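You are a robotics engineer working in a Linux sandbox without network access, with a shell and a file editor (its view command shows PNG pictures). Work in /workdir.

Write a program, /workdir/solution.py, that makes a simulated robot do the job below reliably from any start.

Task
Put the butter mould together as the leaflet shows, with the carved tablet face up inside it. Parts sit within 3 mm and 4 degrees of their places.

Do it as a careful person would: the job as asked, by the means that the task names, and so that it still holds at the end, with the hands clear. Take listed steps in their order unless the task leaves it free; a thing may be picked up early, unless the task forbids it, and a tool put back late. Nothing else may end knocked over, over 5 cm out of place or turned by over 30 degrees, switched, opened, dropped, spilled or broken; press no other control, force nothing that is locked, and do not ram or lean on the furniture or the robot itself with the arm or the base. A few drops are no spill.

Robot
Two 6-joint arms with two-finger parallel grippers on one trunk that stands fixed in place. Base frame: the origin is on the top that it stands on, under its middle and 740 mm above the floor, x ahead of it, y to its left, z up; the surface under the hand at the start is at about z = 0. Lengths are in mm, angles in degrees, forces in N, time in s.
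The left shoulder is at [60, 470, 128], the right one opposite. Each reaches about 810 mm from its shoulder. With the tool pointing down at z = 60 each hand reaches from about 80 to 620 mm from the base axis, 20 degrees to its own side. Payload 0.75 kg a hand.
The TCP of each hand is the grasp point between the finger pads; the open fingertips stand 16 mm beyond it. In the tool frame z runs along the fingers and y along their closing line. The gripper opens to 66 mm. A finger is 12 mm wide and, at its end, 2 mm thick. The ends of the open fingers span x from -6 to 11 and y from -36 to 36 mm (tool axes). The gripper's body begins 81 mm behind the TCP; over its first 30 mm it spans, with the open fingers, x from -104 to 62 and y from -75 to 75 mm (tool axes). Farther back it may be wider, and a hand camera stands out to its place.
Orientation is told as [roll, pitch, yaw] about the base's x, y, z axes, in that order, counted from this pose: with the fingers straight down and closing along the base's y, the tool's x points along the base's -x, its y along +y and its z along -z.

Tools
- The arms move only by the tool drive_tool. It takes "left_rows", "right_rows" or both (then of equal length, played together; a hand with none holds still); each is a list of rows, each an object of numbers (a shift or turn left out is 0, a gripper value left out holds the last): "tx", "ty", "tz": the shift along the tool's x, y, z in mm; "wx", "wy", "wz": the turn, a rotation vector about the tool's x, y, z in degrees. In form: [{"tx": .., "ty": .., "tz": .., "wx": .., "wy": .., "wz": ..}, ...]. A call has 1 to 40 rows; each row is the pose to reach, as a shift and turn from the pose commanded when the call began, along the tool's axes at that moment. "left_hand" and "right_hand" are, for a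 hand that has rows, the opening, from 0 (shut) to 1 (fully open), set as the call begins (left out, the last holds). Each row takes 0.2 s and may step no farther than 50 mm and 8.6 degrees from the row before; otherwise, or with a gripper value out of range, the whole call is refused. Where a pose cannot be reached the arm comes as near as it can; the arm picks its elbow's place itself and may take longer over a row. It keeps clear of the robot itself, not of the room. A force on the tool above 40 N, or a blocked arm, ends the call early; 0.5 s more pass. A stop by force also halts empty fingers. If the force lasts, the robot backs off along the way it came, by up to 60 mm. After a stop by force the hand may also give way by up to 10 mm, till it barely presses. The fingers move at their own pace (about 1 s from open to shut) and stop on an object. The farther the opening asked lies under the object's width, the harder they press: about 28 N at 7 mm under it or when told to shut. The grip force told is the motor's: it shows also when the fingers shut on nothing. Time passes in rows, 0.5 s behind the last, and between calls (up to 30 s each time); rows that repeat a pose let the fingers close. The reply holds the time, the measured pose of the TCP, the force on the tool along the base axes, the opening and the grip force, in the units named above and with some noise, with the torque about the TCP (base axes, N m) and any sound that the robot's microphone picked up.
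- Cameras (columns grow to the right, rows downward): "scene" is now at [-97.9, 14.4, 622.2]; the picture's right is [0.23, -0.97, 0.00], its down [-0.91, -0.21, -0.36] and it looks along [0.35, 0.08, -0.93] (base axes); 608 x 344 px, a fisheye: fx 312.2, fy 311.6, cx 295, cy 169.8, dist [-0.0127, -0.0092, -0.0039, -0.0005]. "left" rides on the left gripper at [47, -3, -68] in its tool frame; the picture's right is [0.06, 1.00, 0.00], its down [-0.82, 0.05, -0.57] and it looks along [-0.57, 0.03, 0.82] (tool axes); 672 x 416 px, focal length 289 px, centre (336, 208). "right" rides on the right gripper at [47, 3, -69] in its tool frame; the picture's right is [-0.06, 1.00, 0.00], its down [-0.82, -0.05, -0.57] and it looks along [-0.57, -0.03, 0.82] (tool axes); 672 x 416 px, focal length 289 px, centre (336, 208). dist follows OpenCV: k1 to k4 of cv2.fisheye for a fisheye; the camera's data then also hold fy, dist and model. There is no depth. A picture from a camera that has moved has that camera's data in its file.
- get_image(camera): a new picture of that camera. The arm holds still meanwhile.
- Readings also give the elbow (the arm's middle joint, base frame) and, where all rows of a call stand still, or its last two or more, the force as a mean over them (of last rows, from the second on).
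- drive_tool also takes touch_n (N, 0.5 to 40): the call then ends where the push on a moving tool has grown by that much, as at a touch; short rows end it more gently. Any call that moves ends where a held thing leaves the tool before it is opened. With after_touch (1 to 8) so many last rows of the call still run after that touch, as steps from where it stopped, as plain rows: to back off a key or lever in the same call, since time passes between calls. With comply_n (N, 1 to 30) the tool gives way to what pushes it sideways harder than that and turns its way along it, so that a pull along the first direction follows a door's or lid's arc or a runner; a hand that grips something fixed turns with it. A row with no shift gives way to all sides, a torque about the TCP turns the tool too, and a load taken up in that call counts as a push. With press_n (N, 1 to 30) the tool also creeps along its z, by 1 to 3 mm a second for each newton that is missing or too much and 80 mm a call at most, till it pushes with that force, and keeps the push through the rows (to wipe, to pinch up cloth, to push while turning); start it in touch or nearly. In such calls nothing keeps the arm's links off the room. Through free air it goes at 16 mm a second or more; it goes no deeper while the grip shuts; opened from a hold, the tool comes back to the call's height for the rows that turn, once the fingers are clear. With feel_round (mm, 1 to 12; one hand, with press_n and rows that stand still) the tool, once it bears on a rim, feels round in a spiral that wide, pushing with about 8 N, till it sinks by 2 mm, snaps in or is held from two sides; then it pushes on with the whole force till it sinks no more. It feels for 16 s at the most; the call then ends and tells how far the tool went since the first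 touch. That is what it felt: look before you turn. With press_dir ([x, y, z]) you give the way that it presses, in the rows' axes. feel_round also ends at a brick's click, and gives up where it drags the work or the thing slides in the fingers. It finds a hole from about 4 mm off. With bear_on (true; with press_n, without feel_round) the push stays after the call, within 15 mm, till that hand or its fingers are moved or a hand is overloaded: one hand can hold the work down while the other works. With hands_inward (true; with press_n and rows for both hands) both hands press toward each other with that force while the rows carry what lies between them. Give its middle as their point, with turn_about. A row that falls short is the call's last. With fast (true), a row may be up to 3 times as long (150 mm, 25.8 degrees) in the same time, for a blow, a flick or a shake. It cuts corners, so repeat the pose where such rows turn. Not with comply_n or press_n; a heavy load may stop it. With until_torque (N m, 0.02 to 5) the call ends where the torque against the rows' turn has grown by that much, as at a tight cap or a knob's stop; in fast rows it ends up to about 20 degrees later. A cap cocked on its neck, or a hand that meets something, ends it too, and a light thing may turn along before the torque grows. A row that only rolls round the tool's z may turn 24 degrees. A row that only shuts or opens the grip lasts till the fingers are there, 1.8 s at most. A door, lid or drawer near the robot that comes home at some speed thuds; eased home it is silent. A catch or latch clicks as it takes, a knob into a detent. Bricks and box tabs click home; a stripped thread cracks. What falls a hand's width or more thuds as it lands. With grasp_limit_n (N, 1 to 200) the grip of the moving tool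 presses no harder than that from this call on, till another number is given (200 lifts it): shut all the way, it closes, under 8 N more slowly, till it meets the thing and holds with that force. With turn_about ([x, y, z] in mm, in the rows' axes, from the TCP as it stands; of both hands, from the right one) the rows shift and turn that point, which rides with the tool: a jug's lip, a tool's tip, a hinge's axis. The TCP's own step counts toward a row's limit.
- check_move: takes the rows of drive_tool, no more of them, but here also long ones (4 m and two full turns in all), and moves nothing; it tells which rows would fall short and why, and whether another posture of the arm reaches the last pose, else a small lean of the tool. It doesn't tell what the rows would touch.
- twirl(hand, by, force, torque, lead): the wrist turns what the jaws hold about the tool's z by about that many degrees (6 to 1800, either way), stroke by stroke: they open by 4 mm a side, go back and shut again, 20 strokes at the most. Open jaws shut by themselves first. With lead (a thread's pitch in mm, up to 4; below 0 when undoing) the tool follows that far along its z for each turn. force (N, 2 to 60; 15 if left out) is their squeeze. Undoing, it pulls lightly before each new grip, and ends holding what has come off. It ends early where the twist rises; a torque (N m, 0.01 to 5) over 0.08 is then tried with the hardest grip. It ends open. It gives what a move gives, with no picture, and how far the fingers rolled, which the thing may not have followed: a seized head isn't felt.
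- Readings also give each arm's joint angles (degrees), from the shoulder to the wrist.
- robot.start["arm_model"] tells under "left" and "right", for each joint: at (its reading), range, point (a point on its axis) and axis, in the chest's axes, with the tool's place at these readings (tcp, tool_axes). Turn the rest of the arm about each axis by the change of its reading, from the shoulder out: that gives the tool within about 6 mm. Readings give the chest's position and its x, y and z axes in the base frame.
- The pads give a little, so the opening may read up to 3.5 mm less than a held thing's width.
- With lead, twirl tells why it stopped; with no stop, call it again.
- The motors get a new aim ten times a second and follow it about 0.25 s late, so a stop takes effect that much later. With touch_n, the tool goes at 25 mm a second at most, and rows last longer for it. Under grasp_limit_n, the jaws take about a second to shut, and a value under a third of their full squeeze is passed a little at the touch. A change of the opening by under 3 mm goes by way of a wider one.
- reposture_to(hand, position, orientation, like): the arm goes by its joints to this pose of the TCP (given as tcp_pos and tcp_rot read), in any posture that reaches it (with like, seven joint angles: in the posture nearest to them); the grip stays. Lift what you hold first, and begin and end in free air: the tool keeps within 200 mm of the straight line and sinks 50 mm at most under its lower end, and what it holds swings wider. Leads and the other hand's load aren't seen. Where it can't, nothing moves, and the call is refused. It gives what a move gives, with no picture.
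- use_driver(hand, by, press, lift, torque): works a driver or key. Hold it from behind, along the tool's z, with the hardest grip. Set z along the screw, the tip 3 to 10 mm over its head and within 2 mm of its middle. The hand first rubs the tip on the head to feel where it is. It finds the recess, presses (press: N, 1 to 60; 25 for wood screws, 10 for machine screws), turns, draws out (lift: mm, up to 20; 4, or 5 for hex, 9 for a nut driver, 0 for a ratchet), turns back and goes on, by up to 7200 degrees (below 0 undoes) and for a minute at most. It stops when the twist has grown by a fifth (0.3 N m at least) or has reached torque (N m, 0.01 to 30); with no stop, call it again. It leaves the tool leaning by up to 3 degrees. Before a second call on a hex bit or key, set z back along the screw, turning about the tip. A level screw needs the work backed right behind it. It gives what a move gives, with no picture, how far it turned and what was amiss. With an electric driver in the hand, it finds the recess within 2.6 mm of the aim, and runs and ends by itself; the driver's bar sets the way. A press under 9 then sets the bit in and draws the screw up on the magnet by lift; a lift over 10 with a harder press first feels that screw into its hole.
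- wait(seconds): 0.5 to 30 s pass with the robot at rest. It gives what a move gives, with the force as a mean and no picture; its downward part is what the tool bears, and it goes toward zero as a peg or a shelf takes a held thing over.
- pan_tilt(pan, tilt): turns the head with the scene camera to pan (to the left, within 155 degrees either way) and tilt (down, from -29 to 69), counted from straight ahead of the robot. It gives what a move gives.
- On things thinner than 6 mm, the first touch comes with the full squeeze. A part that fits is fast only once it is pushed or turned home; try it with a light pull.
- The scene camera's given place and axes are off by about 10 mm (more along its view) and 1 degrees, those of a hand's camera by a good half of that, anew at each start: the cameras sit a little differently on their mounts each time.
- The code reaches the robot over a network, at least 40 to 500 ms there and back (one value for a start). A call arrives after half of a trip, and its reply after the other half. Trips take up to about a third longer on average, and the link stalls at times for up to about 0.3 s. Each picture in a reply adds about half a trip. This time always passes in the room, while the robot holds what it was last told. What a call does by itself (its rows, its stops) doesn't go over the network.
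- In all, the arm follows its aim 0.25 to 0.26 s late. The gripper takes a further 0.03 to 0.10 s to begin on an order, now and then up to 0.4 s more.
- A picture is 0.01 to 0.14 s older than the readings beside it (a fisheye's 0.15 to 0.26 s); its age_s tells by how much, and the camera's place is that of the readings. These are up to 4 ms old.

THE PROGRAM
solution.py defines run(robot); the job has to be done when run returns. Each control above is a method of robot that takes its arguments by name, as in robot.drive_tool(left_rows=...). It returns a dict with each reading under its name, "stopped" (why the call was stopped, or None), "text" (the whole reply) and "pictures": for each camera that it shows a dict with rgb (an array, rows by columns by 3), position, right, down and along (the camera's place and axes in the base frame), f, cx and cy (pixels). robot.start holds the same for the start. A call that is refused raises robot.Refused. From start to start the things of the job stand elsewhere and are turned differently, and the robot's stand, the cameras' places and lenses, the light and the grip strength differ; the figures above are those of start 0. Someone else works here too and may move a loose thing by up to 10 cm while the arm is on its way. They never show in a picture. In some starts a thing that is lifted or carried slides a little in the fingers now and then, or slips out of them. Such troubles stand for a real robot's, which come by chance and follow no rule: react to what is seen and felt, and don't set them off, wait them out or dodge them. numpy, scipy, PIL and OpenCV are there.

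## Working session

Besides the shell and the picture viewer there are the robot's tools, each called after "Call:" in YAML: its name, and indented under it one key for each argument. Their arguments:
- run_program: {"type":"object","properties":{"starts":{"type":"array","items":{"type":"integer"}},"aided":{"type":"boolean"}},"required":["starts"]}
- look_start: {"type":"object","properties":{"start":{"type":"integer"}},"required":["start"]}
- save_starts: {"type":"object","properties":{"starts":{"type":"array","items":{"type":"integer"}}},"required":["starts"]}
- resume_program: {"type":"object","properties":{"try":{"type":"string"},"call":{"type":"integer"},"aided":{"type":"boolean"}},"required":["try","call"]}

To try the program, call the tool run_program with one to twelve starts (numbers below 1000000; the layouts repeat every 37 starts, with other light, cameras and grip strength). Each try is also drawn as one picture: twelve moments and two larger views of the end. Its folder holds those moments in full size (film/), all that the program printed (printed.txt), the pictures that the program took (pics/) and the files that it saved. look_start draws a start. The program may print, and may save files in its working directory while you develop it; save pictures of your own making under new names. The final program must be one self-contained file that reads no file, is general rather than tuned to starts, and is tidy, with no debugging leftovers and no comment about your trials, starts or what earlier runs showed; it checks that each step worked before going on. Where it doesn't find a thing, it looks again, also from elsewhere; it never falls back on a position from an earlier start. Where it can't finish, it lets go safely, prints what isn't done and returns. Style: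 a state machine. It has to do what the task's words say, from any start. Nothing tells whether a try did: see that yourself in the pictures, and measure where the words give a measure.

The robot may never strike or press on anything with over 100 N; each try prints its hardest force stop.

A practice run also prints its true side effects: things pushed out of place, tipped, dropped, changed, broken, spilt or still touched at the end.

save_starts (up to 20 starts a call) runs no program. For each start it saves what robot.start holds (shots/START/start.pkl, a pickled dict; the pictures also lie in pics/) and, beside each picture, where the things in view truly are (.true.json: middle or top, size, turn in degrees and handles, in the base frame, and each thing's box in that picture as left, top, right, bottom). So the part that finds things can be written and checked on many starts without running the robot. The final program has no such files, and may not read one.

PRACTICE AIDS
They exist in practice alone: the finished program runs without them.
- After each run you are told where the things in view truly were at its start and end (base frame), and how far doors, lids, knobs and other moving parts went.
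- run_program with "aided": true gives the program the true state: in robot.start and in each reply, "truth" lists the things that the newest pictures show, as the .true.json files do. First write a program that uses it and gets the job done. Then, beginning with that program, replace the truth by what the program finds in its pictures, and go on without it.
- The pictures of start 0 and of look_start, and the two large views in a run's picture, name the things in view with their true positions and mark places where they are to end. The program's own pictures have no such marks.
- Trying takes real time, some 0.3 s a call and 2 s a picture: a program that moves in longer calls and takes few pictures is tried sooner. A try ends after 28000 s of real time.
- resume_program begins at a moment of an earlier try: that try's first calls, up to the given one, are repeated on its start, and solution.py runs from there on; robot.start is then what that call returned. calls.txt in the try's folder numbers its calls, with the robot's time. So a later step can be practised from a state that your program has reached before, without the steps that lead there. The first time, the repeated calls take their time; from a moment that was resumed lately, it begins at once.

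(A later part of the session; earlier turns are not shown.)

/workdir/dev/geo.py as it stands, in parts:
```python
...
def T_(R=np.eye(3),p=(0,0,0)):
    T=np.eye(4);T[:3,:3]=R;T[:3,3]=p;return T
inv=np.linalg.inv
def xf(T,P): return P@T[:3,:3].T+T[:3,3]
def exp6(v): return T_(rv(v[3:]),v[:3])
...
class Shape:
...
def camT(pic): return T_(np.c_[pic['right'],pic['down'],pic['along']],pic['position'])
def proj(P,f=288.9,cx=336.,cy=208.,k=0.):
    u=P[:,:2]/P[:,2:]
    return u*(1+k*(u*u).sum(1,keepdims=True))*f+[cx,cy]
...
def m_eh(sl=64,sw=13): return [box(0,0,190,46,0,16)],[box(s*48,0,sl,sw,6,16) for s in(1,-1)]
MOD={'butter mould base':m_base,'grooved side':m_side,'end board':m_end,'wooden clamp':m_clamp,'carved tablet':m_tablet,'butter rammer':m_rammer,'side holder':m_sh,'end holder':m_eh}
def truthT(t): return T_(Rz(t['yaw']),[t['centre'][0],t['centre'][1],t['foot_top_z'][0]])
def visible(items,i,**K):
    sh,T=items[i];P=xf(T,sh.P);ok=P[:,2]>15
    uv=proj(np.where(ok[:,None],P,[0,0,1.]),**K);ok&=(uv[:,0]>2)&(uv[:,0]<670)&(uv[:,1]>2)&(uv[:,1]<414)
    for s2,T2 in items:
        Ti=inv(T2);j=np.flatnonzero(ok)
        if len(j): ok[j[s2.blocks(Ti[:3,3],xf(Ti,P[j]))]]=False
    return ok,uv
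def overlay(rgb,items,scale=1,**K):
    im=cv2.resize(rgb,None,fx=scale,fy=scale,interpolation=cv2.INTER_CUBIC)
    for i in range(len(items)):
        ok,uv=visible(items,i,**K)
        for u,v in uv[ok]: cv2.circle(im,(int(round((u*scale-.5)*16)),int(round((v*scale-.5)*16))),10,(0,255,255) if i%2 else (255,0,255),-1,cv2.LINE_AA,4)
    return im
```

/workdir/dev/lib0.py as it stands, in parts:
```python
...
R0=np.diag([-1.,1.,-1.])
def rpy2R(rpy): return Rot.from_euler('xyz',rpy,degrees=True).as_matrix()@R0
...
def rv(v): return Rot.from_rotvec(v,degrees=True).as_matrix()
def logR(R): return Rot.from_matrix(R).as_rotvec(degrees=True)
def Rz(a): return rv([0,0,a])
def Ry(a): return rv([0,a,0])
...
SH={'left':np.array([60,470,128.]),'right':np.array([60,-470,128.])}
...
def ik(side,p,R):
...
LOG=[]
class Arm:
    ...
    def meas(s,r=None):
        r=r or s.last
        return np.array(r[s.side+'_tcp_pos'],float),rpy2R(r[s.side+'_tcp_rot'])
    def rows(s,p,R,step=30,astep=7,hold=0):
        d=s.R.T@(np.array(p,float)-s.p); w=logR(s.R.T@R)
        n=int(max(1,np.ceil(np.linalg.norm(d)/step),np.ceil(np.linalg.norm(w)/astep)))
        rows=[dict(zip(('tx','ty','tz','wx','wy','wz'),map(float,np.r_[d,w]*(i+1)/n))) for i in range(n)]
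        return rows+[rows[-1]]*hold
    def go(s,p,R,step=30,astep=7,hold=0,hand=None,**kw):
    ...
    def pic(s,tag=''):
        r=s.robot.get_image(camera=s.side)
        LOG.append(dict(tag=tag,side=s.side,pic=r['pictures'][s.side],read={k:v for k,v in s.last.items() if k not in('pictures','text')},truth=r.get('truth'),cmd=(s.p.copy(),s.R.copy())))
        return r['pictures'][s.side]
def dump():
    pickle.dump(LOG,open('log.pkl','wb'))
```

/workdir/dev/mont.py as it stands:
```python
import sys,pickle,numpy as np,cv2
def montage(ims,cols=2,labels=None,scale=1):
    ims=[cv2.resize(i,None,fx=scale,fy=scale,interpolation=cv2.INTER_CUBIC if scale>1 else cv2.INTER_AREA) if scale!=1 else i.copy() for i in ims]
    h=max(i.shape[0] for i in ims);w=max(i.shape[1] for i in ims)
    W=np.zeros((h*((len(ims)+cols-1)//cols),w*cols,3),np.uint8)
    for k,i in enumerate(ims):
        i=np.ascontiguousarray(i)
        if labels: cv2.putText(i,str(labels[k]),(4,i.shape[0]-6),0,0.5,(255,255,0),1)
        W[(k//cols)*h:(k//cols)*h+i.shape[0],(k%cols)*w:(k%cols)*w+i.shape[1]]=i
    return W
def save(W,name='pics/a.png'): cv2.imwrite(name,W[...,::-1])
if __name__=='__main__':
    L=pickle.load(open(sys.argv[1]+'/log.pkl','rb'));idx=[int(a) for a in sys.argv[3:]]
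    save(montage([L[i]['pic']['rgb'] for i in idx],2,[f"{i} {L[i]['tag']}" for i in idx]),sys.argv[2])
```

View /workdir/pics/a.png

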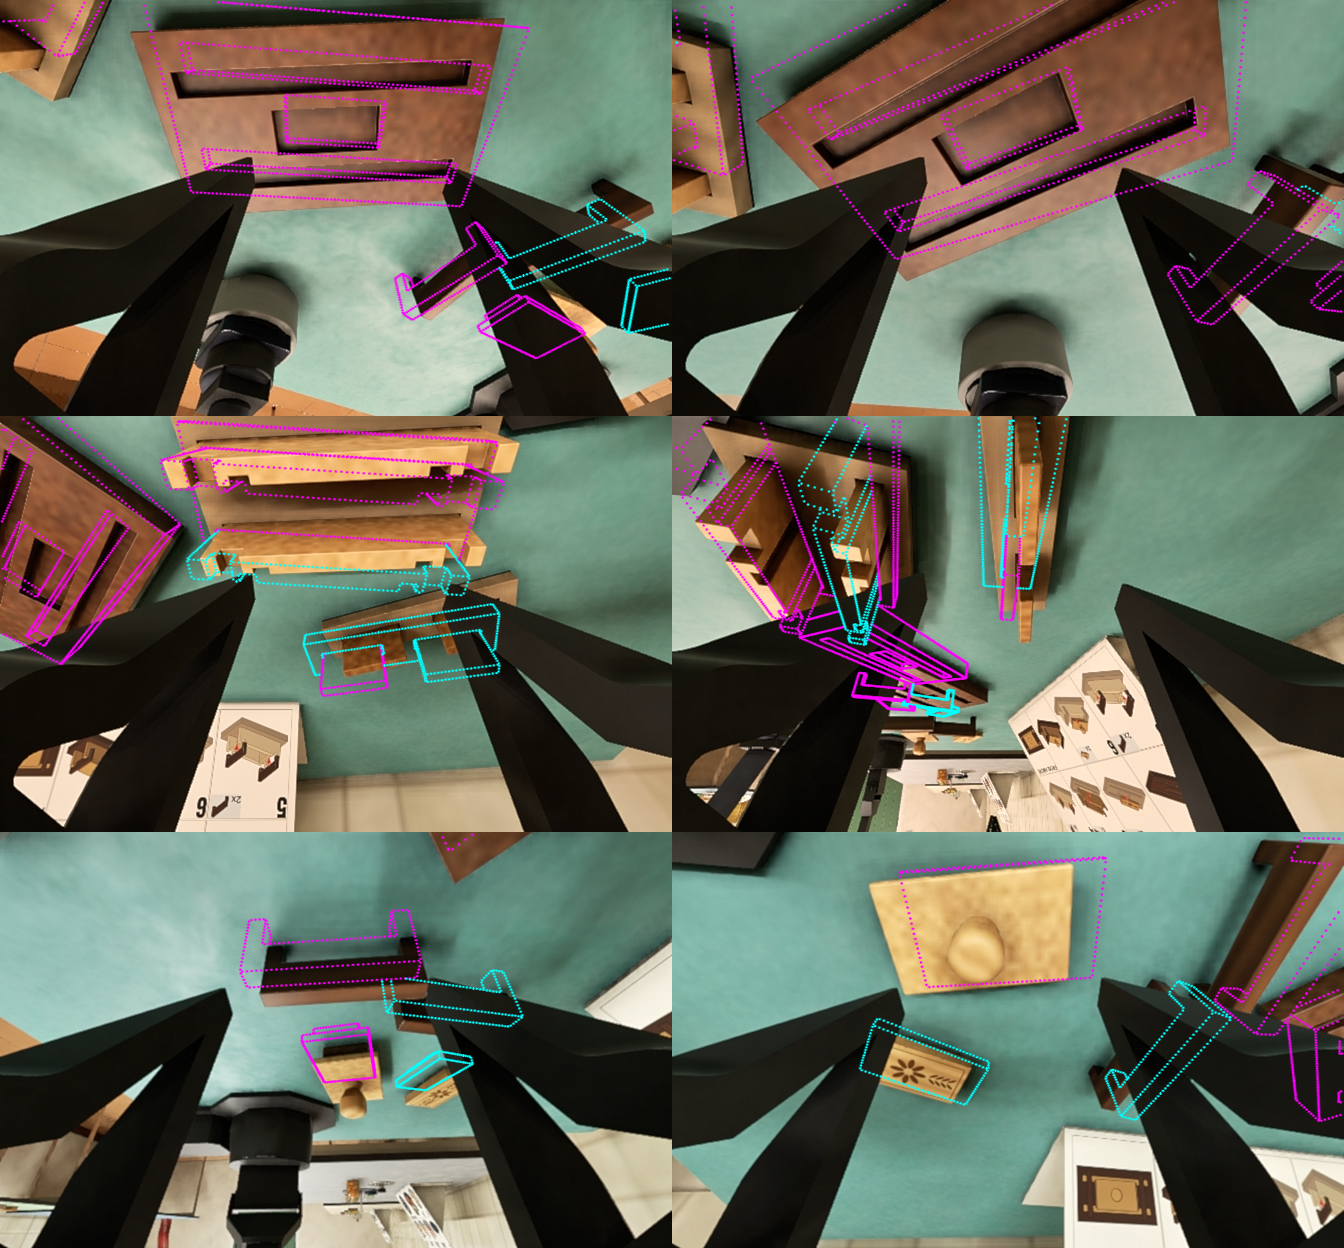

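```bash
cd /workdir; cat >> dev/geo.py <<'EOF'
from scipy.ndimage import map_coordinates
class Img:
    def __init__(s,rgb,mask):
        s.rgb=rgb;s.mask=mask
        a=cv2.GaussianBlur(np.sqrt(rgb.astype(np.float32)+6)*8,(0,0),0.8)
        s.gx=cv2.Sobel(a,-1,1,0,scale=1/8);s.gy=cv2.Sobel(a,-1,0,1,scale=1/8);s._dt=None
    def dt(s):
        if s._dt is None:
            gx=cv2.GaussianBlur(s.gx,(0,0),.7);gy=cv2.GaussianBlur(s.gy,(0,0),.7)
            e=cv2.Canny((gx*20).astype(np.int16),(gy*20).astype(np.int16),30,70,L2gradient=True)>0
            e&=~s.mask
            ang=.5*np.arctan2(2*(gx*gy).sum(-1),(gx*gx-gy*gy).sum(-1))
            D=[]
            for b in range(12):
                m=e&(abs((ang-b*np.pi/12+np.pi/2)%np.pi-np.pi/2)<.26)
                d=np.minimum(cv2.distanceTransform((~m).astype(np.uint8),cv2.DIST_L2,3),10);d[s.mask]=6
                D.append(np.pad(d,1,constant_values=6))
            s._dt=np.array(D)
        return s._dt
    def search(s,uv,n,r):
        t=np.arange(-r-1,r+1.01,.5);tg=n[:,::-1]*[-1,1];g=0
        for o in (-1.5,0,1.5):
            Q=(uv[:,None]-.5+t[None,:,None]*n[:,None]+o*tg[:,None]).astype(np.float32)
            g=g+cv2.remap(s.gx,Q,None,cv2.INTER_LINEAR)*n[:,None,:1]+cv2.remap(s.gy,Q,None,cv2.INTER_LINEAR)*n[:,None,1:]
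        g=np.linalg.norm(g,axis=-1)/3
        pk=(g[:,1:-1]>g[:,:-2])&(g[:,1:-1]>=g[:,2:])&(g[:,1:-1]>1.0)
        sc=np.where(pk,np.minimum(g[:,1:-1],8)**.8*np.exp(-.5*(t[1:-1]/(.6*r))**2),0)
        j=sc.argmax(1)+1;i=np.arange(len(uv));a,b,c=g[i,j-1],g[i,j],g[i,j+1]
        off=t[j]+.25*(a-c)/np.minimum(a-2*b+c,-1e-6)
        return np.where(sc.max(1)>0,off,0),np.where(sc.max(1)>0,b,0)
def points(img,items,use=None,**K):
    out=[]
    for i,(sh,T) in enumerate(items):
        if use is not None and i not in use: continue
        ok,uv=visible(items,i,**K);j=np.flatnonzero(ok)
        j=j[~img.mask[uv[j,1].astype(int),uv[j,0].astype(int)]]
        P=xf(T,sh.P[j]);d=proj(P+.1*sh.D[j]@T[:3,:3].T,**K)-uv[j];l=np.linalg.norm(d,axis=1)
        g=l*10>.3*288.9/np.linalg.norm(P,axis=1)
        out.append((i,j[g],P[g],uv[j][g],(d/l[:,None])[g][:,::-1]*[1,-1]))
    return out
def cat(pts): return [np.concatenate([p[k] for p in pts]) for k in (2,3,4)]
def coarse(img,items,rng=9,top=4):
    P,uv,n=cat(points(img,items));k=np.linspace(0,len(P)-1,min(400,len(P))).astype(int);P,n=P[k],n[k]
    g=np.arange(-rng,rng+.1,1.);W=np.stack(np.meshgrid(g,g,np.arange(-rng-1,rng+1.1,2.),indexing='ij'),-1).reshape(-1,3)
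    Q=np.einsum('kij,nj->kni',rv(W).astype(np.float32),P.astype(np.float32));q=Q[...,:2]/np.maximum(Q[...,2:],1)*288.9+[337,209]
    b=np.round((np.arctan2(n[:,1],n[:,0])[None]+np.radians(W[:,2:]))*12/np.pi).astype(int)%12
    c=img.dt()[b,np.clip(q[...,1],0,417).astype(int),np.clip(q[...,0],0,673).astype(int)].mean(1)
    out=[]
    for _ in range(top):
        i=c.argmin();out.append(T_(rv(W[i])));c[np.linalg.norm((W-W[i])*[1,1,.5],axis=1)<2.5]=99
    return out
def refine(img,items,radii=(10,8,6,4,3,2,2),**K):
    D=np.eye(4)
    for r in radii:
        it=[(s,D@T) for s,T in items];P,uv,n=cat(points(img,it,**K))
        if len(P)<10: return D,0
        off,g=img.search(uv,n,r);w0=np.minimum(g/5,1)
        J=np.stack([((proj(xf(exp6(e*.01),P),**K)-uv)*n).sum(1)*100 for e in np.eye(6)],1)
        x=np.zeros(6)
        for _ in range(6):
            w=w0/(1+((J@x-off)/(r*.25))**2)**1.5
            x=np.linalg.solve(J.T@(J*w[:,None])+np.diag([.02]*3+[.1]*3),J.T@(w*off))
        D=exp6(x)@D
    return D,float((w0*np.exp(-.5*((J@x-off)/.8)**2)).mean())
EOF
cat > dev/t.py <<'EOF'
exec(open('/workdir/dev/geo.py').read())
L=pickle.load(open('runs/005_start1/log.pkl','rb'))
tr=[t for t in json.load(open('shots/1/pics/000_scene.true.json'))['things'] if t['name'] in MOD]
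S={k:Shape(*m()) for k,m in MOD.items()}
M={}
for side in ('left','right'):
    mx=np.percentile([l['pic']['rgb'].max(-1) for l in L if l['side']==side],85,axis=0)
    m=(mx<100);m[:140]=False
    M[side]=cv2.dilate(m.astype(np.uint8),np.ones((9,9),np.uint8))>0
ims=[];res=[]
for i,l in enumerate(L):
    t0=time.time()
    img=Img(l['pic']['rgb'],M[l['side']])
    C=inv(camT(l['pic']));items=[(S[t['name']],C@truthT(t)) for t in tr]
    near=[it for it in items if np.linalg.norm(it[1][:3,3])<380]
    best=max(((lambda D,s:(s,D@D0))(*refine(img,[(s,D0@T) for s,T in near])) for D0 in coarse(img,near)),key=lambda a:a[0])
    Tc=inv(best[1]@C);res.append((best[0],Tc))
    E=inv(camT(l['pic']))@Tc
    Rm=rpy2R(l['read'][l['side']+'_tcp_rot']);Tm=T_(Rm,l['read'][l['side']+'_tcp_pos']);X=inv(Tm)@camT(l['pic']);Tt=Tc@inv(X)
    print(i,round(best[0],2),Tt[:3,3]-Tm[:3,3],logR(Rm.T@Tt[:3,:3]),np.array(l['read'][l['side']+'_joint angles']),ik(l['side'],Tt[:3,3],Tt[:3,:3])[0]-l['read'][l['side']+'_joint angles'],round(time.time()-t0,1))
    ims.append(overlay(l['pic']['rgb'],[(s,best[1]@T) for s,T in items]))
pickle.dump((res,M),open('dev/res005.pkl','wb'))
save(montage([ims[i] for i in (0,4,10,19,27,34)]))
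EOF
python3 dev/t.py
```

```text
0 0.57 [-2.23  1.33  0.76] [-3.83  3.14  5.98] [ 67.8  16.    0.   83.4  -0.7  80.4 -72.6] [ 2.1  -2.33  0.    3.37 -4.16 -3.9  -2.97] 2.5
1 0.68 [-9.67 -8.24  0.09] [-4.49 -3.33  5.53] [70.5 15.9  0.  85.6 -0.8 80.  19.6] [ 4.   -0.19  0.    0.35 -5.37 -1.63 -0.48] 2.1
2 0.59 [ -1.32 -14.59   0.78] [ 2.33 -3.29  6.25] [ 71.7  18.    0.   80.4  -0.7  81.4 110.6] [ 2.35  1.92  0.   -2.9  -3.94 -0.01 -3.27] 2.6
3 0.58 [10.41 -5.61  2.55] [0.9  1.98 5.23] [ 69.8  19.6   0.   78.   -0.4  82.4 175.1] [-0.76  0.3   0.   -0.86 -0.63 -1.47 -5.85] 1.6
4 0.63 [ 1.02 -1.38  0.97] [-1.73  3.81  6.24] [ 69.7  18.5   0.   88.9  -0.7  71.9 -94.5] [ 1.55 -1.09  0.    1.71 -3.87 -2.63 -3.27] 2.1
5 0.57 [-7.02 -4.85  0.59] [-4.27 -1.25  6.35] [69.6 18.6  0.  89.  -0.6 71.9 -5. ] [ 2.88 -0.66  0.    1.09 -4.42 -2.03 -1.92] 2.1
6 0.59 [ -3.94 -13.85   0.95] [ 0.7  -3.53  6.01] [69.5 18.7  0.  88.7 -0.5 72.2 84.9] [ 2.63  1.44  0.   -2.28 -3.62 -0.18 -2.26] 2.0
7 0.61 [  5.36 -10.51   1.94] [3.25 1.06 6.7 ] [ 69.5  18.6   0.   89.   -0.4  71.9 174.8] [ 1.23  1.14  0.   -2.05 -3.35 -0.46 -4.43] 2.6
8 0.63 [1.3  0.87 1.55] [-3.96  1.63  5.57] [ 49.7 -31.7   0.  129.7   0.1  81.  -45.5] [ 3.65 -1.32  0.    0.63 -4.04 -1.04 -1.17] 2.1
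9 0.66 [-6.38 10.85 -5.79] [-0.9   4.08  4.8 ] [  -5.2  -42.7    0.   138.6   26.    88.7 -102.4] [ 0.23 -2.77  0.    1.23 -3.65 -0.63 -3.83] 2.2
10 0.62 [ 0.59 -8.7   1.38] [-1.87 -4.19  5.77] [ 54.  -32.9   0.  130.3   0.2  80.7  48.6] [ 6.1   0.61  0.   -0.52 -4.84 -1.19  1.11] 3.0
11 0.73 [ -6.13 -17.89   4.57] [ 2.71 -3.49  5.45] [108.2 -41.2   0.  137.7 -25.6  88.3 104.9] [ 4.59  2.81  0.   -1.14 -3.74 -1.06 -0.42] 2.6
12 0.73 [10.17 -9.97  2.24] [ 3.23 -1.99  5.75] [ 54.  -29.4   0.  127.9   0.1  80.2 138.5] [ 2.83  2.29  0.   -1.97 -3.9  -0.93 -2.12] 2.3
13 0.71 [  8.97 -13.99  -0.57] [ 3.88 -0.55  4.56] [ 71.8  -3.4   0.  106.  -10.2  98.6 156.9] [ 1.46  2.22  0.   -2.25 -3.25 -0.78 -3.68] 3.3
14 0.68 [ 11.4  -10.54  -0.55] [3.75 0.5  4.81] [ 64.8  -7.7   0.  110.6  -5.7  94.9 175.2] [ 1.26  2.03  0.   -2.02 -3.31 -0.7  -3.88] 3.4
15 0.66 [ 11.89 -10.09  -0.35] [3.66 0.49 4.81] [ 63.1  -7.7   0.  110.6  -5.2  94.9 175.3] [ 1.17  2.06  0.   -2.07 -3.25 -0.72 -4.  ] 3.2
16 0.57 [6.18 6.07 1.18] [2.12 2.6  6.48] [  20.   -12.9    0.   121.9    1.2   70.2 -149.1] [ 0.63 -0.18  0.   -0.07 -3.38 -1.11 -4.58] 2.9
17 0.68 [ 3.92  6.27 -4.21] [3.63 2.55 4.78] [   9.5   11.2    0.    94.6    9.8   97.3 -160.4] [ 1.06 -0.14  0.    0.32 -3.86 -1.56 -4.2 ] 2.2
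18 0.64 [-2.46  4.6   0.3 ] [-3.33  2.12  6.51] [ 19.6 -13.3   0.  122.5   1.2  70.3 -59.2] [ 1.86 -2.    0.    1.84 -3.67 -1.7  -3.36] 2.9
19 0.63 [-10.44   9.02  -5.95] [-1.    3.96  6.07] [ -12.   -19.6    0.   130.7   27.5   72.2 -100. ] [ 0.35 -2.49  0.    2.16 -3.9  -1.56 -4.3 ] 2.9
20 0.71 [ 0.65 -3.89  2.13] [-2.49 -2.69  6.6 ] [ 20.2 -13.9   0.  122.7   1.3  70.3  31.1] [ 3.36 -0.52  0.    0.12 -3.79 -0.74 -1.88] 1.5
21 0.79 [ 2.21 -9.56  7.23] [ 1.02 -2.49  7.22] [ 47.2 -34.4   0.  140.4 -23.1  61.8  67.7] [ 3.17  0.13  0.   -0.83 -2.57 -0.02 -3.33] 2.3
22 0.63 [ 8.83 -2.67  1.08] [ 2.52 -2.83  6.51] [ 20.6 -13.1   0.  121.8   1.2  70.4 121.3] [ 2.55  1.18  0.   -1.26 -3.99 -0.57 -2.59] 2.6
23 0.65 [10.85 -7.82  0.17] [ 3.88 -1.7   5.06] [ 39.8   4.9   0.  102.4 -14.5  91.5 143.5] [ 1.99  1.74  0.   -1.78 -3.55 -0.44 -3.32] 2.7
24 0.62 [-3.8   4.38  1.55] [0.72 4.48 1.57] [ 52.2 -10.1   0.  112.5  -0.4  77.9 175.3] [ 0.41 -2.7   0.    2.45  1.1  -4.21  1.81] 1.6
25 0.61 [-2.54  3.01  1.74] [1.2  4.65 1.68] [ 51.8  -9.6   0.  112.2   0.1  77.9 175.4] [-0.35 -2.86  0.    2.58  1.64 -4.25  1.01] 1.6
26 0.54 [-5.83  9.06  6.96] [-0.08  4.12  0.92] [ 71.1   5.1   0.  106.7  -0.2  67.6 159.4] [ 0.57 -1.6   0.    0.76  1.38 -2.98  1.02] 1.4
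27 0.57 [-8.59  7.53  0.71] [-0.21  4.92  0.38] [ 76.9  30.3   0.   69.5  -6.9 103.8 164.4] [ 0.8  -2.45  0.    2.62  1.33 -4.88  1.46] 1.6
28 0.6 [-10.63  10.25  -0.16] [-3.37 -1.49  0.71] [ 71.2   5.3   0.  106.3  -0.5  68.   69.3] [ 2.25 -1.03  0.    1.51 -0.49 -4.03  3.14] 1.8
29 0.39 [-17.    13.52  -5.01] [-0.3  -0.66 -0.08] [ 93.7   1.3   0.  112.4 -27.1  69.2 101.8] [ 2.98  2.92  0.   -2.44 -0.6   0.81  3.14] 2.0
30 0.54 [-13.56   7.74   8.11] [-0.56 -3.11 -0.44] [ 71.3   5.2   0.  106.5  -0.5  68.  -20.6] [ 1.55 -1.67  0.    0.55  1.66 -1.71  0.56] 1.6
31 0.55 [-7.89  4.63 10.05] [ 2.37 -1.87  0.94] [ 59.3 -17.2   0.  132.2  18.2  44.7 -43.8] [ 3.16 -2.45  0.    0.68 -2.9  -2.15  6.3 ] 1.9
32 0.78 [ 1.29  8.33 -1.74] [1.08 3.41 1.28] [ 54.1 -24.4   0.  132.4  -0.2  71.2 134.7] [-1.8   0.57  0.   -0.01  3.37 -2.02 -1.61] 0.8
33 0.68 [-1.75 10.18 -5.65] [2.08 3.94 0.21] [ 71.9  -1.2   0.  111.2 -11.3  91.9 154.6] [-1.24  0.31  0.   -0.24  3.15 -2.83 -0.87] 1.1
34 0.54 [-6.19  7.03 -0.18] [-4.09 -1.12  0.89] [ 54.  -25.8   0.  133.3  -0.3  71.8  45.1] [ 0.61 -2.22  0.    1.79  2.17 -3.28  0.76] 1.4
35 0.41 [-7.36  4.93  3.74] [-3.87  2.65 -1.21] [ 97.9 -38.7   0.  143.2 -26.2  76.2  95. ] [-1.05 -2.28  0.   -0.2   2.8  -2.25 -3.82] 1.6
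36 0.8 [-6.03  3.08  3.64] [-5.08  4.58  1.15] [ 24.5 -10.    0.  127.1   0.2  62.3 136. ] [ 1.72 -5.47  0.    4.94 -0.88 -6.17  3.33] 0.9
37 0.72 [-9.1   6.17  1.52] [-4.21  5.2   2.17] [ 36.7   5.5   0.  108.4 -10.2  82.9 151.3] [ 2.48 -4.96  0.    5.05 -0.89 -6.13  4.66] 1.0
38 0.94 [-1.14  7.55  3.45] [-2.19 -1.62  1.48] [ 24.6 -10.1   0.  127.2   0.2  62.3  46.3] [ 1.33 -1.69  0.    1.04  0.2  -2.18  2.83] 0.6
39 0.9 [-5.54 10.68  3.44] [-2.46  0.77  1.42] [ 47.  -22.2   0.  137.9 -22.   58.1  79.7] [ 1.68 -1.03  0.   -0.    1.3  -0.79  1.96] 0.6
```

View /workdir/pics/a.png

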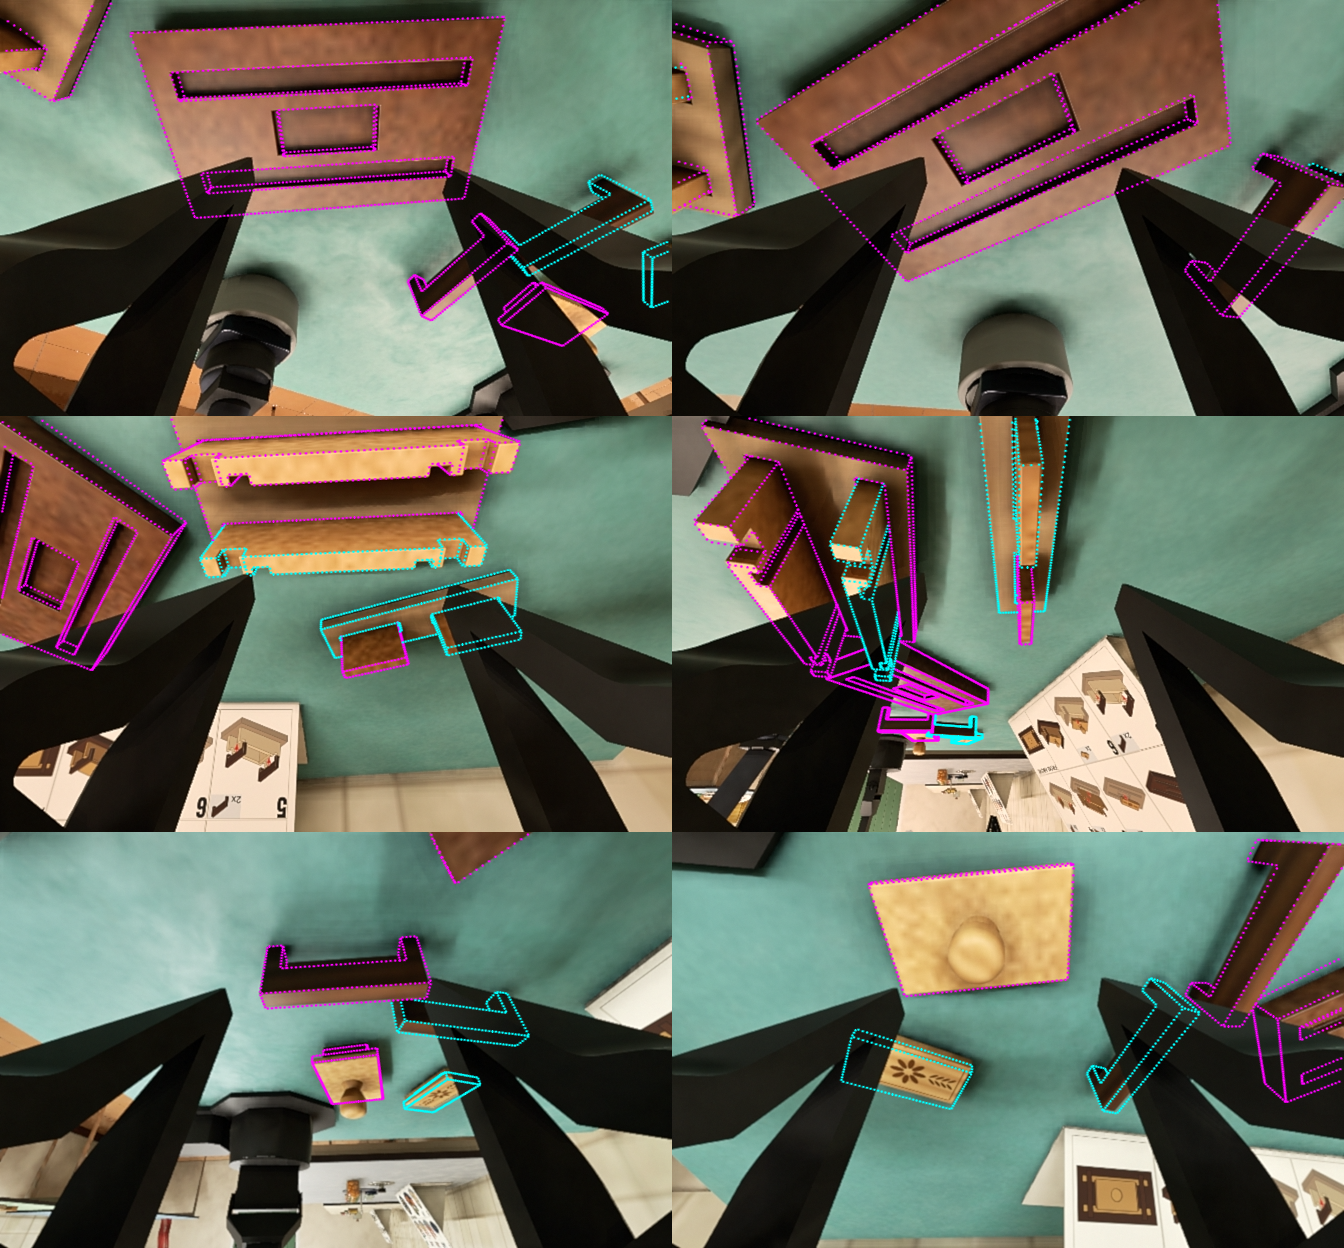

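```bash
cd /workdir; cat > dev/ba.py <<'EOF'
exec(open('/workdir/dev/geo.py').read())
import inspect
def bundle(frames,tr,par0,free,iters=(3,2,2,1.5),K0=(288.9,336,208,0),freeK=True,maxd=330,tilt=('grooved side','end board')):
    # frames: list of (Img,Tcam)
    names=[t['name'] for t in tr];par={k:dict(v) for k,v in par0.items()}
    OT=[truthT(t) if 'T' not in t else t['T'] for t in tr];CT=[f[1].copy() for f in frames];K=np.array(K0,float)
    pidx=[(n,k) for n in free for k in free[n]]
    nc=len(frames);no=len(tr);N=6*nc+6*no+4+len(pidx)
    for r in iters:
        S={k:Shape(*MOD[k](**par[k])) for k in MOD}
        dS={}
        for n,k in pidx:
            p=dict(par[n]);p[k]+=.01;dS[n,k]=(Shape(*MOD[n](**p),like=S[n]).P-S[n].P)*100
        kw=dict(zip(('f','cx','cy','k'),K));rows=[]
        for c,(img,_) in enumerate(frames):
            Ci=inv(CT[c]);items=[(S[n],Ci@T) for n,T in zip(names,OT)]
            use=[i for i in range(no) if np.linalg.norm(items[i][1][:3,3])<maxd]
            for i,j,P,uv,n in points(img,items,use,**kw):
                if len(j)<3: continue
                off,g=img.search(uv,n,r);J=np.zeros((len(j),N),np.float32);T=items[i][1];Pl=S[names[i]].P[j]
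                dn=lambda Q,**k2:((proj(Q,**{**kw,**k2})-uv)*n).sum(1)
                for a,e in enumerate(np.eye(6)):
                    J[:,6*c+a]=dn(xf(exp6(e*.01),P))*100
                    J[:,6*nc+6*i+a]=dn(xf(T@exp6(e*.01),Pl))*100
                for a,k in enumerate(kw): J[:,6*nc+6*no+a]=dn(P,**{k:kw[k]+.001})*1000
                for a,(nm,k) in enumerate(pidx):
                    if nm==names[i]: J[:,6*nc+6*no+4+a]=dn(xf(T,Pl+dS[nm,k][j]*.01))*100
                rows.append((J,off,np.minimum(g/5,1)))
        J=np.concatenate([a[0] for a in rows]);off=np.concatenate([a[1] for a in rows]);w0=np.concatenate([a[2] for a in rows])
        pr=np.r_[[.01]*(6*nc),np.concatenate([[1,1,1e3 if n in tilt else 1e6,1 if n in tilt else 1e6,1e3 if n in tilt else 1e6,1] for n in names]),[.01 if freeK else 1e8]*3,[.01 if freeK else 1e12],[1]*len(pidx)]
        x=np.zeros(N)
        for _ in range(5):
            w=w0/(1+((J@x.astype(np.float32)-off)/(r*.25))**2)**1.5
            H=(J.T@(J*w[:,None].astype(np.float32))).astype(float)+np.diag(pr);x=np.linalg.solve(H,J.T@(w*off))
        for c in range(nc): CT[c]=CT[c]@inv(exp6(x[6*c:6*c+6]))
        for i in range(no): OT[i]=OT[i]@exp6(x[6*nc+6*i:6*nc+6*i+6])
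        K+=x[6*nc+6*no:6*nc+6*no+4]
        for a,(nm,k) in enumerate(pidx): par[nm][k]+=x[6*nc+6*no+4+a]
        print(r,len(off),np.median(abs(J@x-off)[w0>.5]).round(3),K.round(4).tolist())
    sd=np.sqrt(np.diag(inv(H)))*.6
    for nm in free: print(nm,{k:f"{par[nm][k]:.2f}+-{sd[6*nc+6*no+4+pidx.index((nm,k))]:.2f}" for k in free[nm]})
    return par,CT,OT,K
def defaults(): return {k:{a:float(p.default) for a,p in inspect.signature(m).parameters.items()} for k,m in MOD.items()}
EOF
cat > dev/t.py <<'EOF'
exec(open('/workdir/dev/ba.py').read())
L=pickle.load(open('runs/005_start1/log.pkl','rb'));res,M=pickle.load(open('dev/res005.pkl','rb'))
tr=[t for t in json.load(open('shots/1/pics/000_scene.true.json'))['things'] if t['name'] in MOD]
par=defaults();free={k:[a for a in v if a!='g0'] for k,v in par.items()}
for side in ('left','right'):
    idx=[i for i,l in enumerate(L) if l['side']==side and res[i][0]>.45]
    fr=[(Img(L[i]['pic']['rgb'],M[side]),res[i][1]) for i in idx]
    p,CT,OT,K=bundle(fr,tr,par,free,iters=(5,4,3,3,2,2,1.5))
    for t,T in zip(tr,OT): print(t['name'],(inv(truthT(t))@T)[:3,3],logR((inv(truthT(t))@T)[:3,:3]))
    pickle.dump((idx,p,CT,OT,K),open(f'dev/ba005{side}.pkl','wb'))
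EOF
time python3 dev/t.py
```

```text
5 19369 0.346 [290.4943, 335.9934, 208.909, -0.0011]
4 19299 0.306 [290.6675, 335.9097, 209.4316, -0.0016]
3 19121 0.282 [290.4285, 336.0377, 209.5559, -0.001]
3 19081 0.28 [290.3465, 336.0821, 209.4893, -0.0008]
2 19131 0.263 [290.2244, 336.1275, 209.4357, -0.0003]
2 19135 0.263 [290.0933, 336.1642, 209.1777, -0.0001]
1.5 19119 0.248 [289.895, 336.2056, 209.0499, 0.0001]
butter mould base {'sl': '185.34+-0.10', 'sw': '14.92+-0.02', 'sy': '33.03+-0.01', 'sd': '6.54+-0.07', 'pl': '64.62+-0.10', 'pw': '30.69+-0.05', 'pd': '5.88+-0.12'}
grooved side {'nx': '74.13+-0.03', 'nw': '15.01+-0.05', 'nd': '11.94+-0.06', 'gx': '54.12+-0.03', 'gw': '11.03+-0.04', 'gd': '5.03+-0.04'}
end board {'l': '59.82+-0.05', 'w': '9.66+-0.03'}
wooden clamp {'l': '104.03+-0.24', 'gap': '81.86+-0.27', 'h': '19.70+-0.12'}
carved tablet {'fl': '64.00+-0.60', 'fw': '30.00+-0.60', 'fh': '8.00+-0.60'}
butter rammer {'fl': '94.00+-0.60', 'fw': '48.00+-0.60', 'fh': '12.00+-0.60', 'h': '20.00+-0.60'}
side holder {'sl': '186.49+-0.12', 'sw': '17.92+-0.06'}
end holder {'sl': '63.21+-0.11', 'sw': '12.57+-0.06'}
butter mould base [ 0.7  -0.09 -0.  ] [-0.  -0.  -0.5]
carved tablet [0. 0. 0.] [ 0.  0. -0.]
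grooved side [-0.39 -0.19  0.06] [ 0.02  0.04 -0.27]
end board [-0.18  0.28  0.01] [ 0.4  -0.01 -0.02]
wooden clamp [ 1.16  0.18 -0.  ] [-0.   -0.    0.12]
grooved side [-0.21 -0.9   0.07] [-0.48  0.05 -0.29]
end board [-0.45  0.94  0.01] [ 1.54 -0.02  0.25]
wooden clamp [-0.25 -0.54 -0.  ] [ 0.    0.   -0.19]
butter rammer [0. 0. 0.] [0. 0. 0.]
end holder [-0.29  0.29 -0.  ] [ 0.   -0.    0.17]
side holder [ 0.36  0.19 -0.  ] [-0.   -0.   -0.27]
5 4946 0.411 [291.0978, 336.8206, 211.3382, -0.0004]
4 4979 0.35 [292.7839, 336.5184, 212.344, -0.0016]
3 5017 0.305 [293.2477, 336.6033, 211.9478, -0.0028]
3 4952 0.296 [293.6199, 337.0048, 211.2898, -0.002]
2 5009 0.271 [293.3833, 337.213, 210.8447, -0.0017]
2 5010 0.265 [293.3357, 337.128, 210.3957, -0.0013]
1.5 4971 0.24 [293.2982, 337.2315, 210.2128, -0.0011]
butter mould base {'sl': '186.56+-0.51', 'sw': '17.10+-0.11', 'sy': '33.11+-0.06', 'sd': '12.20+-0.10', 'pl': '72.22+-0.39', 'pw': '30.81+-0.18', 'pd': '6.37+-0.14'}
grooved side {'nx': '72.00+-0.60', 'nw': '16.00+-0.60', 'nd': '12.00+-0.60', 'gx': '54.00+-0.60', 'gw': '12.00+-0.60', 'gd': '6.00+-0.60'}
end board {'l': '61.00+-0.60', 'w': '10.00+-0.60'}
wooden clamp {'l': '107.07+-0.14', 'gap': '83.64+-0.17', 'h': '19.36+-0.09'}
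carved tablet {'fl': '64.00+-0.60', 'fw': '30.00+-0.60', 'fh': '7.05+-0.12'}
butter rammer {'fl': '84.68+-0.47', 'fw': '37.75+-0.33', 'fh': '15.99+-0.15', 'h': '23.70+-0.13'}
side holder {'sl': '187.00+-0.60', 'sw': '17.00+-0.60'}
end holder {'sl': '64.00+-0.60', 'sw': '13.00+-0.60'}
butter mould base [-2.56  3.28 -0.  ] [ 0.    0.   -0.37]
carved tablet [ 1.64  3.06 -0.  ] [0.   0.   0.69]
grooved side [ 0. -0.  0.] [0. 0. 0.]
end board [0. 0. 0.] [0. 0. 0.]
wooden clamp [-1.64 -2.3   0.  ] [0.   0.   0.31]
grooved side [0. 0. 0.] [0. 0. 0.]
end board [-0.  0.  0.] [0. 0. 0.]
wooden clamp [ 0.03  0.06 -0.  ] [-0.    0.   -0.29]
butter rammer [ 2.76 -1.61  0.  ] [-0.    0.    0.69]
end holder [0. 0. 0.] [0. 0. 0.]
side holder [0. 0. 0.] [0. 0. 0.]
real	0m26.177s
user	0m25.123s
sys	0m1.624s
```

```bash
cd /workdir; cat > dev/t.py <<'EOF'
exec(open('/workdir/dev/geo.py').read())
L=pickle.load(open('runs/005_start1/log.pkl','rb'))
def crop(i,x,y,w=150,h=100): 
    a=L[i]['pic']['rgb'][y:y+h,x:x+w]; a=(255*(a/255.)**.7).astype(np.uint8); return a
save(montage([crop(4,120,100),crop(4,250,90),crop(6,140,80),crop(10,150,10),crop(18,60,20),crop(27,250,90),crop(34,530,0,142),crop(29,230,20),crop(21,200,40)],3,scale=3.4))
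EOF
python3 dev/t.py
```

```text
(no output)
```

View /workdir/pics/a.png

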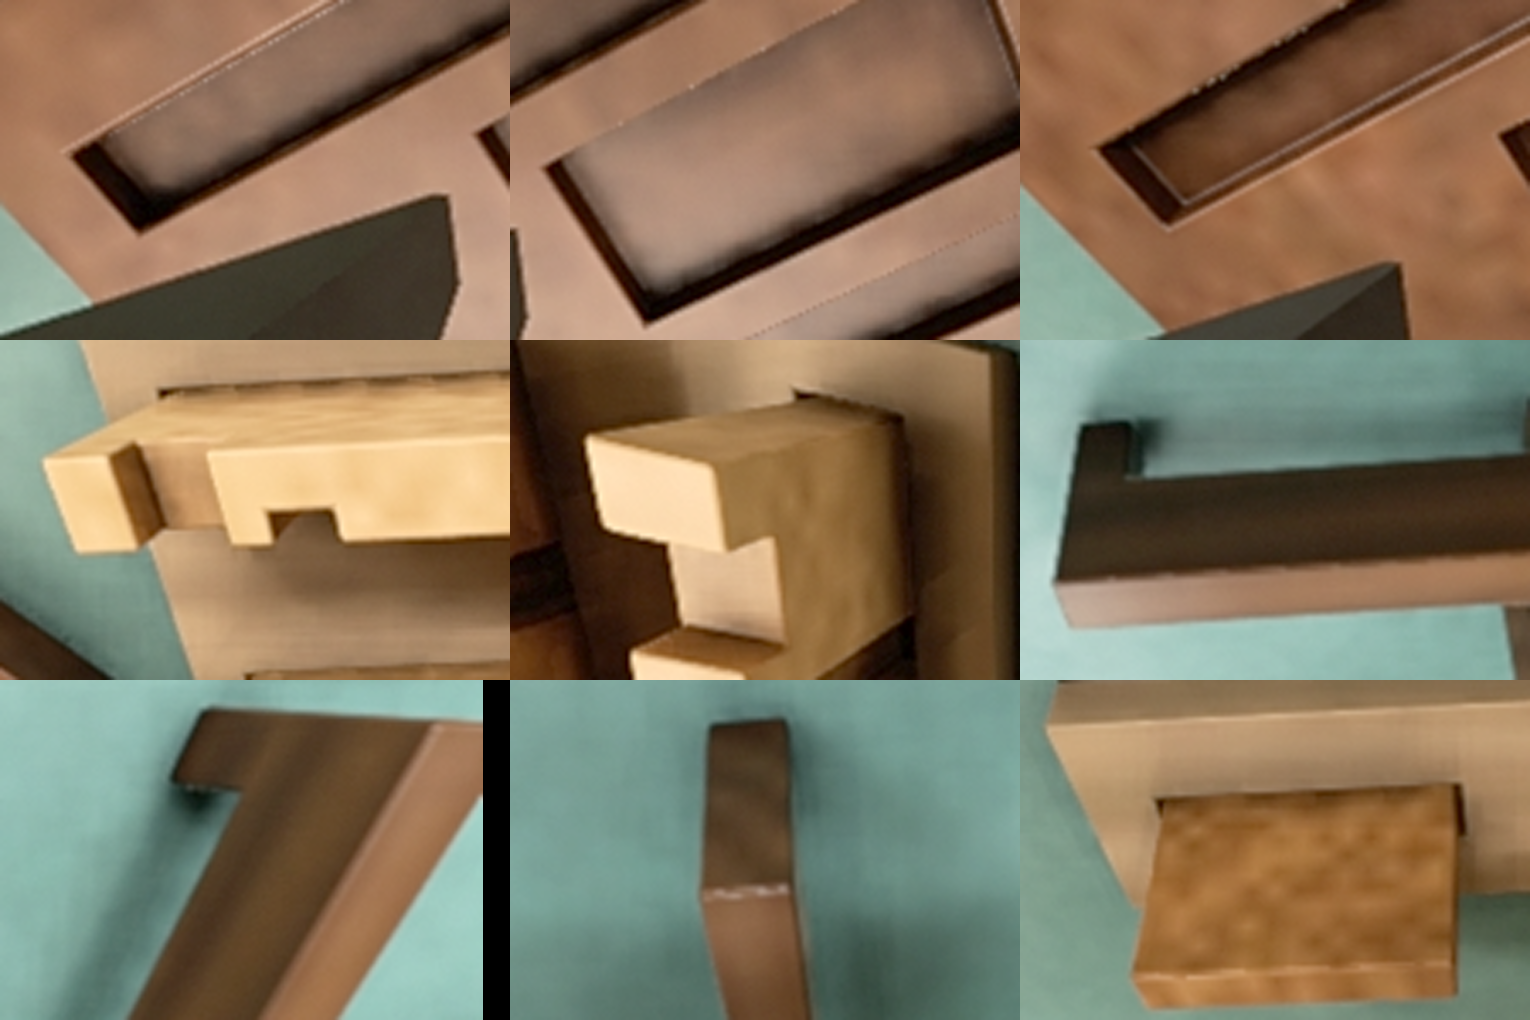

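```bash
cd /workdir; cat >> dev/lib0.py <<'EOF'
def wrap(a): return (a+180)%360-180
def split(R):
    z=R[:,2];ax=np.cross([0,0,-1.],z);n=np.linalg.norm(ax)
    t=ax/n*np.degrees(np.arctan2(n,-z[2])) if n>1e-9 else np.zeros(3)
    M=rv(t).T@R@R0;return t,np.degrees(np.arctan2(M[1,0],M[0,0]))
def travel(A,p,R,hold=0,hand=None,step=45,**kw):
    p=np.array(p,float);t0,y0=split(A.R);t1,y1=split(R)
    def az(p,R): w=p-R[:,2]*L3-SH[A.side];return np.degrees(np.arctan2(w[1],w[0]))
    a0,a1=az(A.p,A.R),az(p,R);y0=a0+wrap(y0-a0);y1=a1+wrap(y1-a1)
    n=int(max(1,np.ceil(np.linalg.norm(p-A.p)/step),np.ceil((np.linalg.norm(t1-t0)+abs(y1-y0))/8.3)))
    P=[(A.p+(p-A.p)*s,rv(t0+(t1-t0)*s)@Rz(y0+(y1-y0)*s)@R0) for s in np.arange(1,n+1)/n]+[(p,R)]*hold
    k=int(np.ceil(len(P)/np.ceil(len(P)/20)))
    for i in range(0,len(P),k):
        rows=[dict(zip(('tx','ty','tz','wx','wy','wz'),map(float,np.r_[A.R.T@(a-A.p),logR(A.R.T@b)]))) for a,b in P[i:i+k]]
        a={A.side+'_rows':rows}
        if hand is not None:a[A.side+'_hand']=hand
        A.last=A.robot.drive_tool(**a,**kw);A.p,A.R=P[i:i+k][-1]
        pm,Rm=A.meas()
        if A.last['stopped'] or np.linalg.norm(pm-A.p)>25:
            print('RESYNC',A.last['stopped'],pm,A.p);A.p,A.R=pm,Rm;break
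    return A.last
def view(target,yaw,pitch,dist,ang=17):
    R=Rz(yaw)@Ry(-pitch)@R0
    d=R@np.array([-np.sin(np.radians(ang)),0,np.cos(np.radians(ang))])
    c=np.array(target,float)-d*dist
    return c-R@np.array([47,0,-69.]),R
def ok(side,p,R):
    q,d=ik(side,p,R)
    return q is not None and d<595 and abs(q[6])<165 and -100<q[5]<122 and -95<q[1]<66 and q[3]<160 and abs(q[4])<100
def note(A,tag):
    LOG.append(dict(tag=tag,side=A.side,pic=None,read={k:v for k,v in A.last.items() if k not in('pictures','text')},cmd=(A.p.copy(),A.R.copy())))
EOF
cat dev/lib0.py > solution.py; cat >> solution.py <<'EOF'
def run(robot):
    t0=time.time()
    L=Arm(robot,'left');Rr=Arm(robot,'right')
    T={}
    tr=robot.start['truth']
    for t in tr: T.setdefault(t['name'],[]).append(t)
    def c(n,i=0): return np.array(T[n][i]['centre'])
    def y(n,i=0): return T[n][i]['yaw']
    travel(L,[330,470,200],R0);travel(Rr,[400,-400,170],R0)
    for A in (L,Rr):
        for h in (1,.6,.21,0):
            A.go(A.p,A.R,hold=4,hand=h);A.pic('fingers %.2f'%h)
    L.go(L.p,L.R,hand=1)
    print('t',time.time()-t0,L.last['clock'])
    A=Rr
    def free(p,R,me):
        pts=[p+R@np.array(v) for v in ((0,0,16),(0,36,16),(0,-36,16),(62,75,-81),(62,-75,-81),(62,0,-81),(62,0,-110))]
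        for q in pts:
            if q[2]<28: return False
            for t in tr:
                l=Rz(t['yaw']).T@(q-t['centre'])
                if (abs(l)<np.array(t['size'])/2+25).all(): return False
            if np.hypot(q[0],q[1])<100 or np.hypot(q[0]-60,q[1]+470)<130: return False
        return True
    for n,i,z in (('carved tablet',0,5),('butter rammer',0,22),('wooden clamp',0,20),('wooden clamp',1,20)):
        for base in (0,90):
          done=False
          for pitch in (50,45,40):
            for o in (0,180,15,-15,195,165):
                p,R=view(c(n,i)*[1,1,0]+[0,0,z],y(n,i)+base+o,pitch,150,ang=15)
                if not done and ok(A.side,p,R) and free(p,R,n) and ik(A.side,p,R)[0][5]>15 and ok(A.side,p*[1,1,0]+[0,0,140],R):
                    travel(A,[p[0],p[1],140],R,hand=1);travel(A,p,R,hold=2);A.pic('low '+n);travel(A,[p[0],p[1],140],R);done=True
                    print(n,pitch,o,p)
    print('t',time.time()-t0,A.last['clock'])
    b=c('butter mould base')
    travel(Rr,[330,-470,200],R0)
    A=L if np.hypot(b[0]-60,b[1]-470)<np.hypot(b[0]-60,b[1]+470) else Rr
    yw=y('butter mould base')+90
    az=np.degrees(np.arctan2(b[1]-SH[A.side][1],b[0]-60))
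    yw=az+(yw-az+90)%180-90
    R=Rz(yw)@R0;p=b*[1,1,0]+[0,0,100]+R@[15,0,0]
    travel(A,p+[0,0,50],R);travel(A,p,R,hold=2);A.pic('s0')
    for k in range(3): A.last=robot.wait(seconds=1);note(A,'wait')
    for ax in range(6):
        for k,d in enumerate((1,1,1,1,1,1,-1,-1,-1,-1,-1,-1)):
            v=np.zeros(6);v[ax]=d*(1 if ax<3 else .5)
            A.go(A.p+v[:3],rv(v[3:])@A.R,hold=1)
            if k in(5,11): A.pic('ax%d'%ax)
            else: note(A,'ax%d'%ax)
    print('t',time.time()-t0,A.last['clock'])
    dump()
EOF
```

```text
(no output)
```

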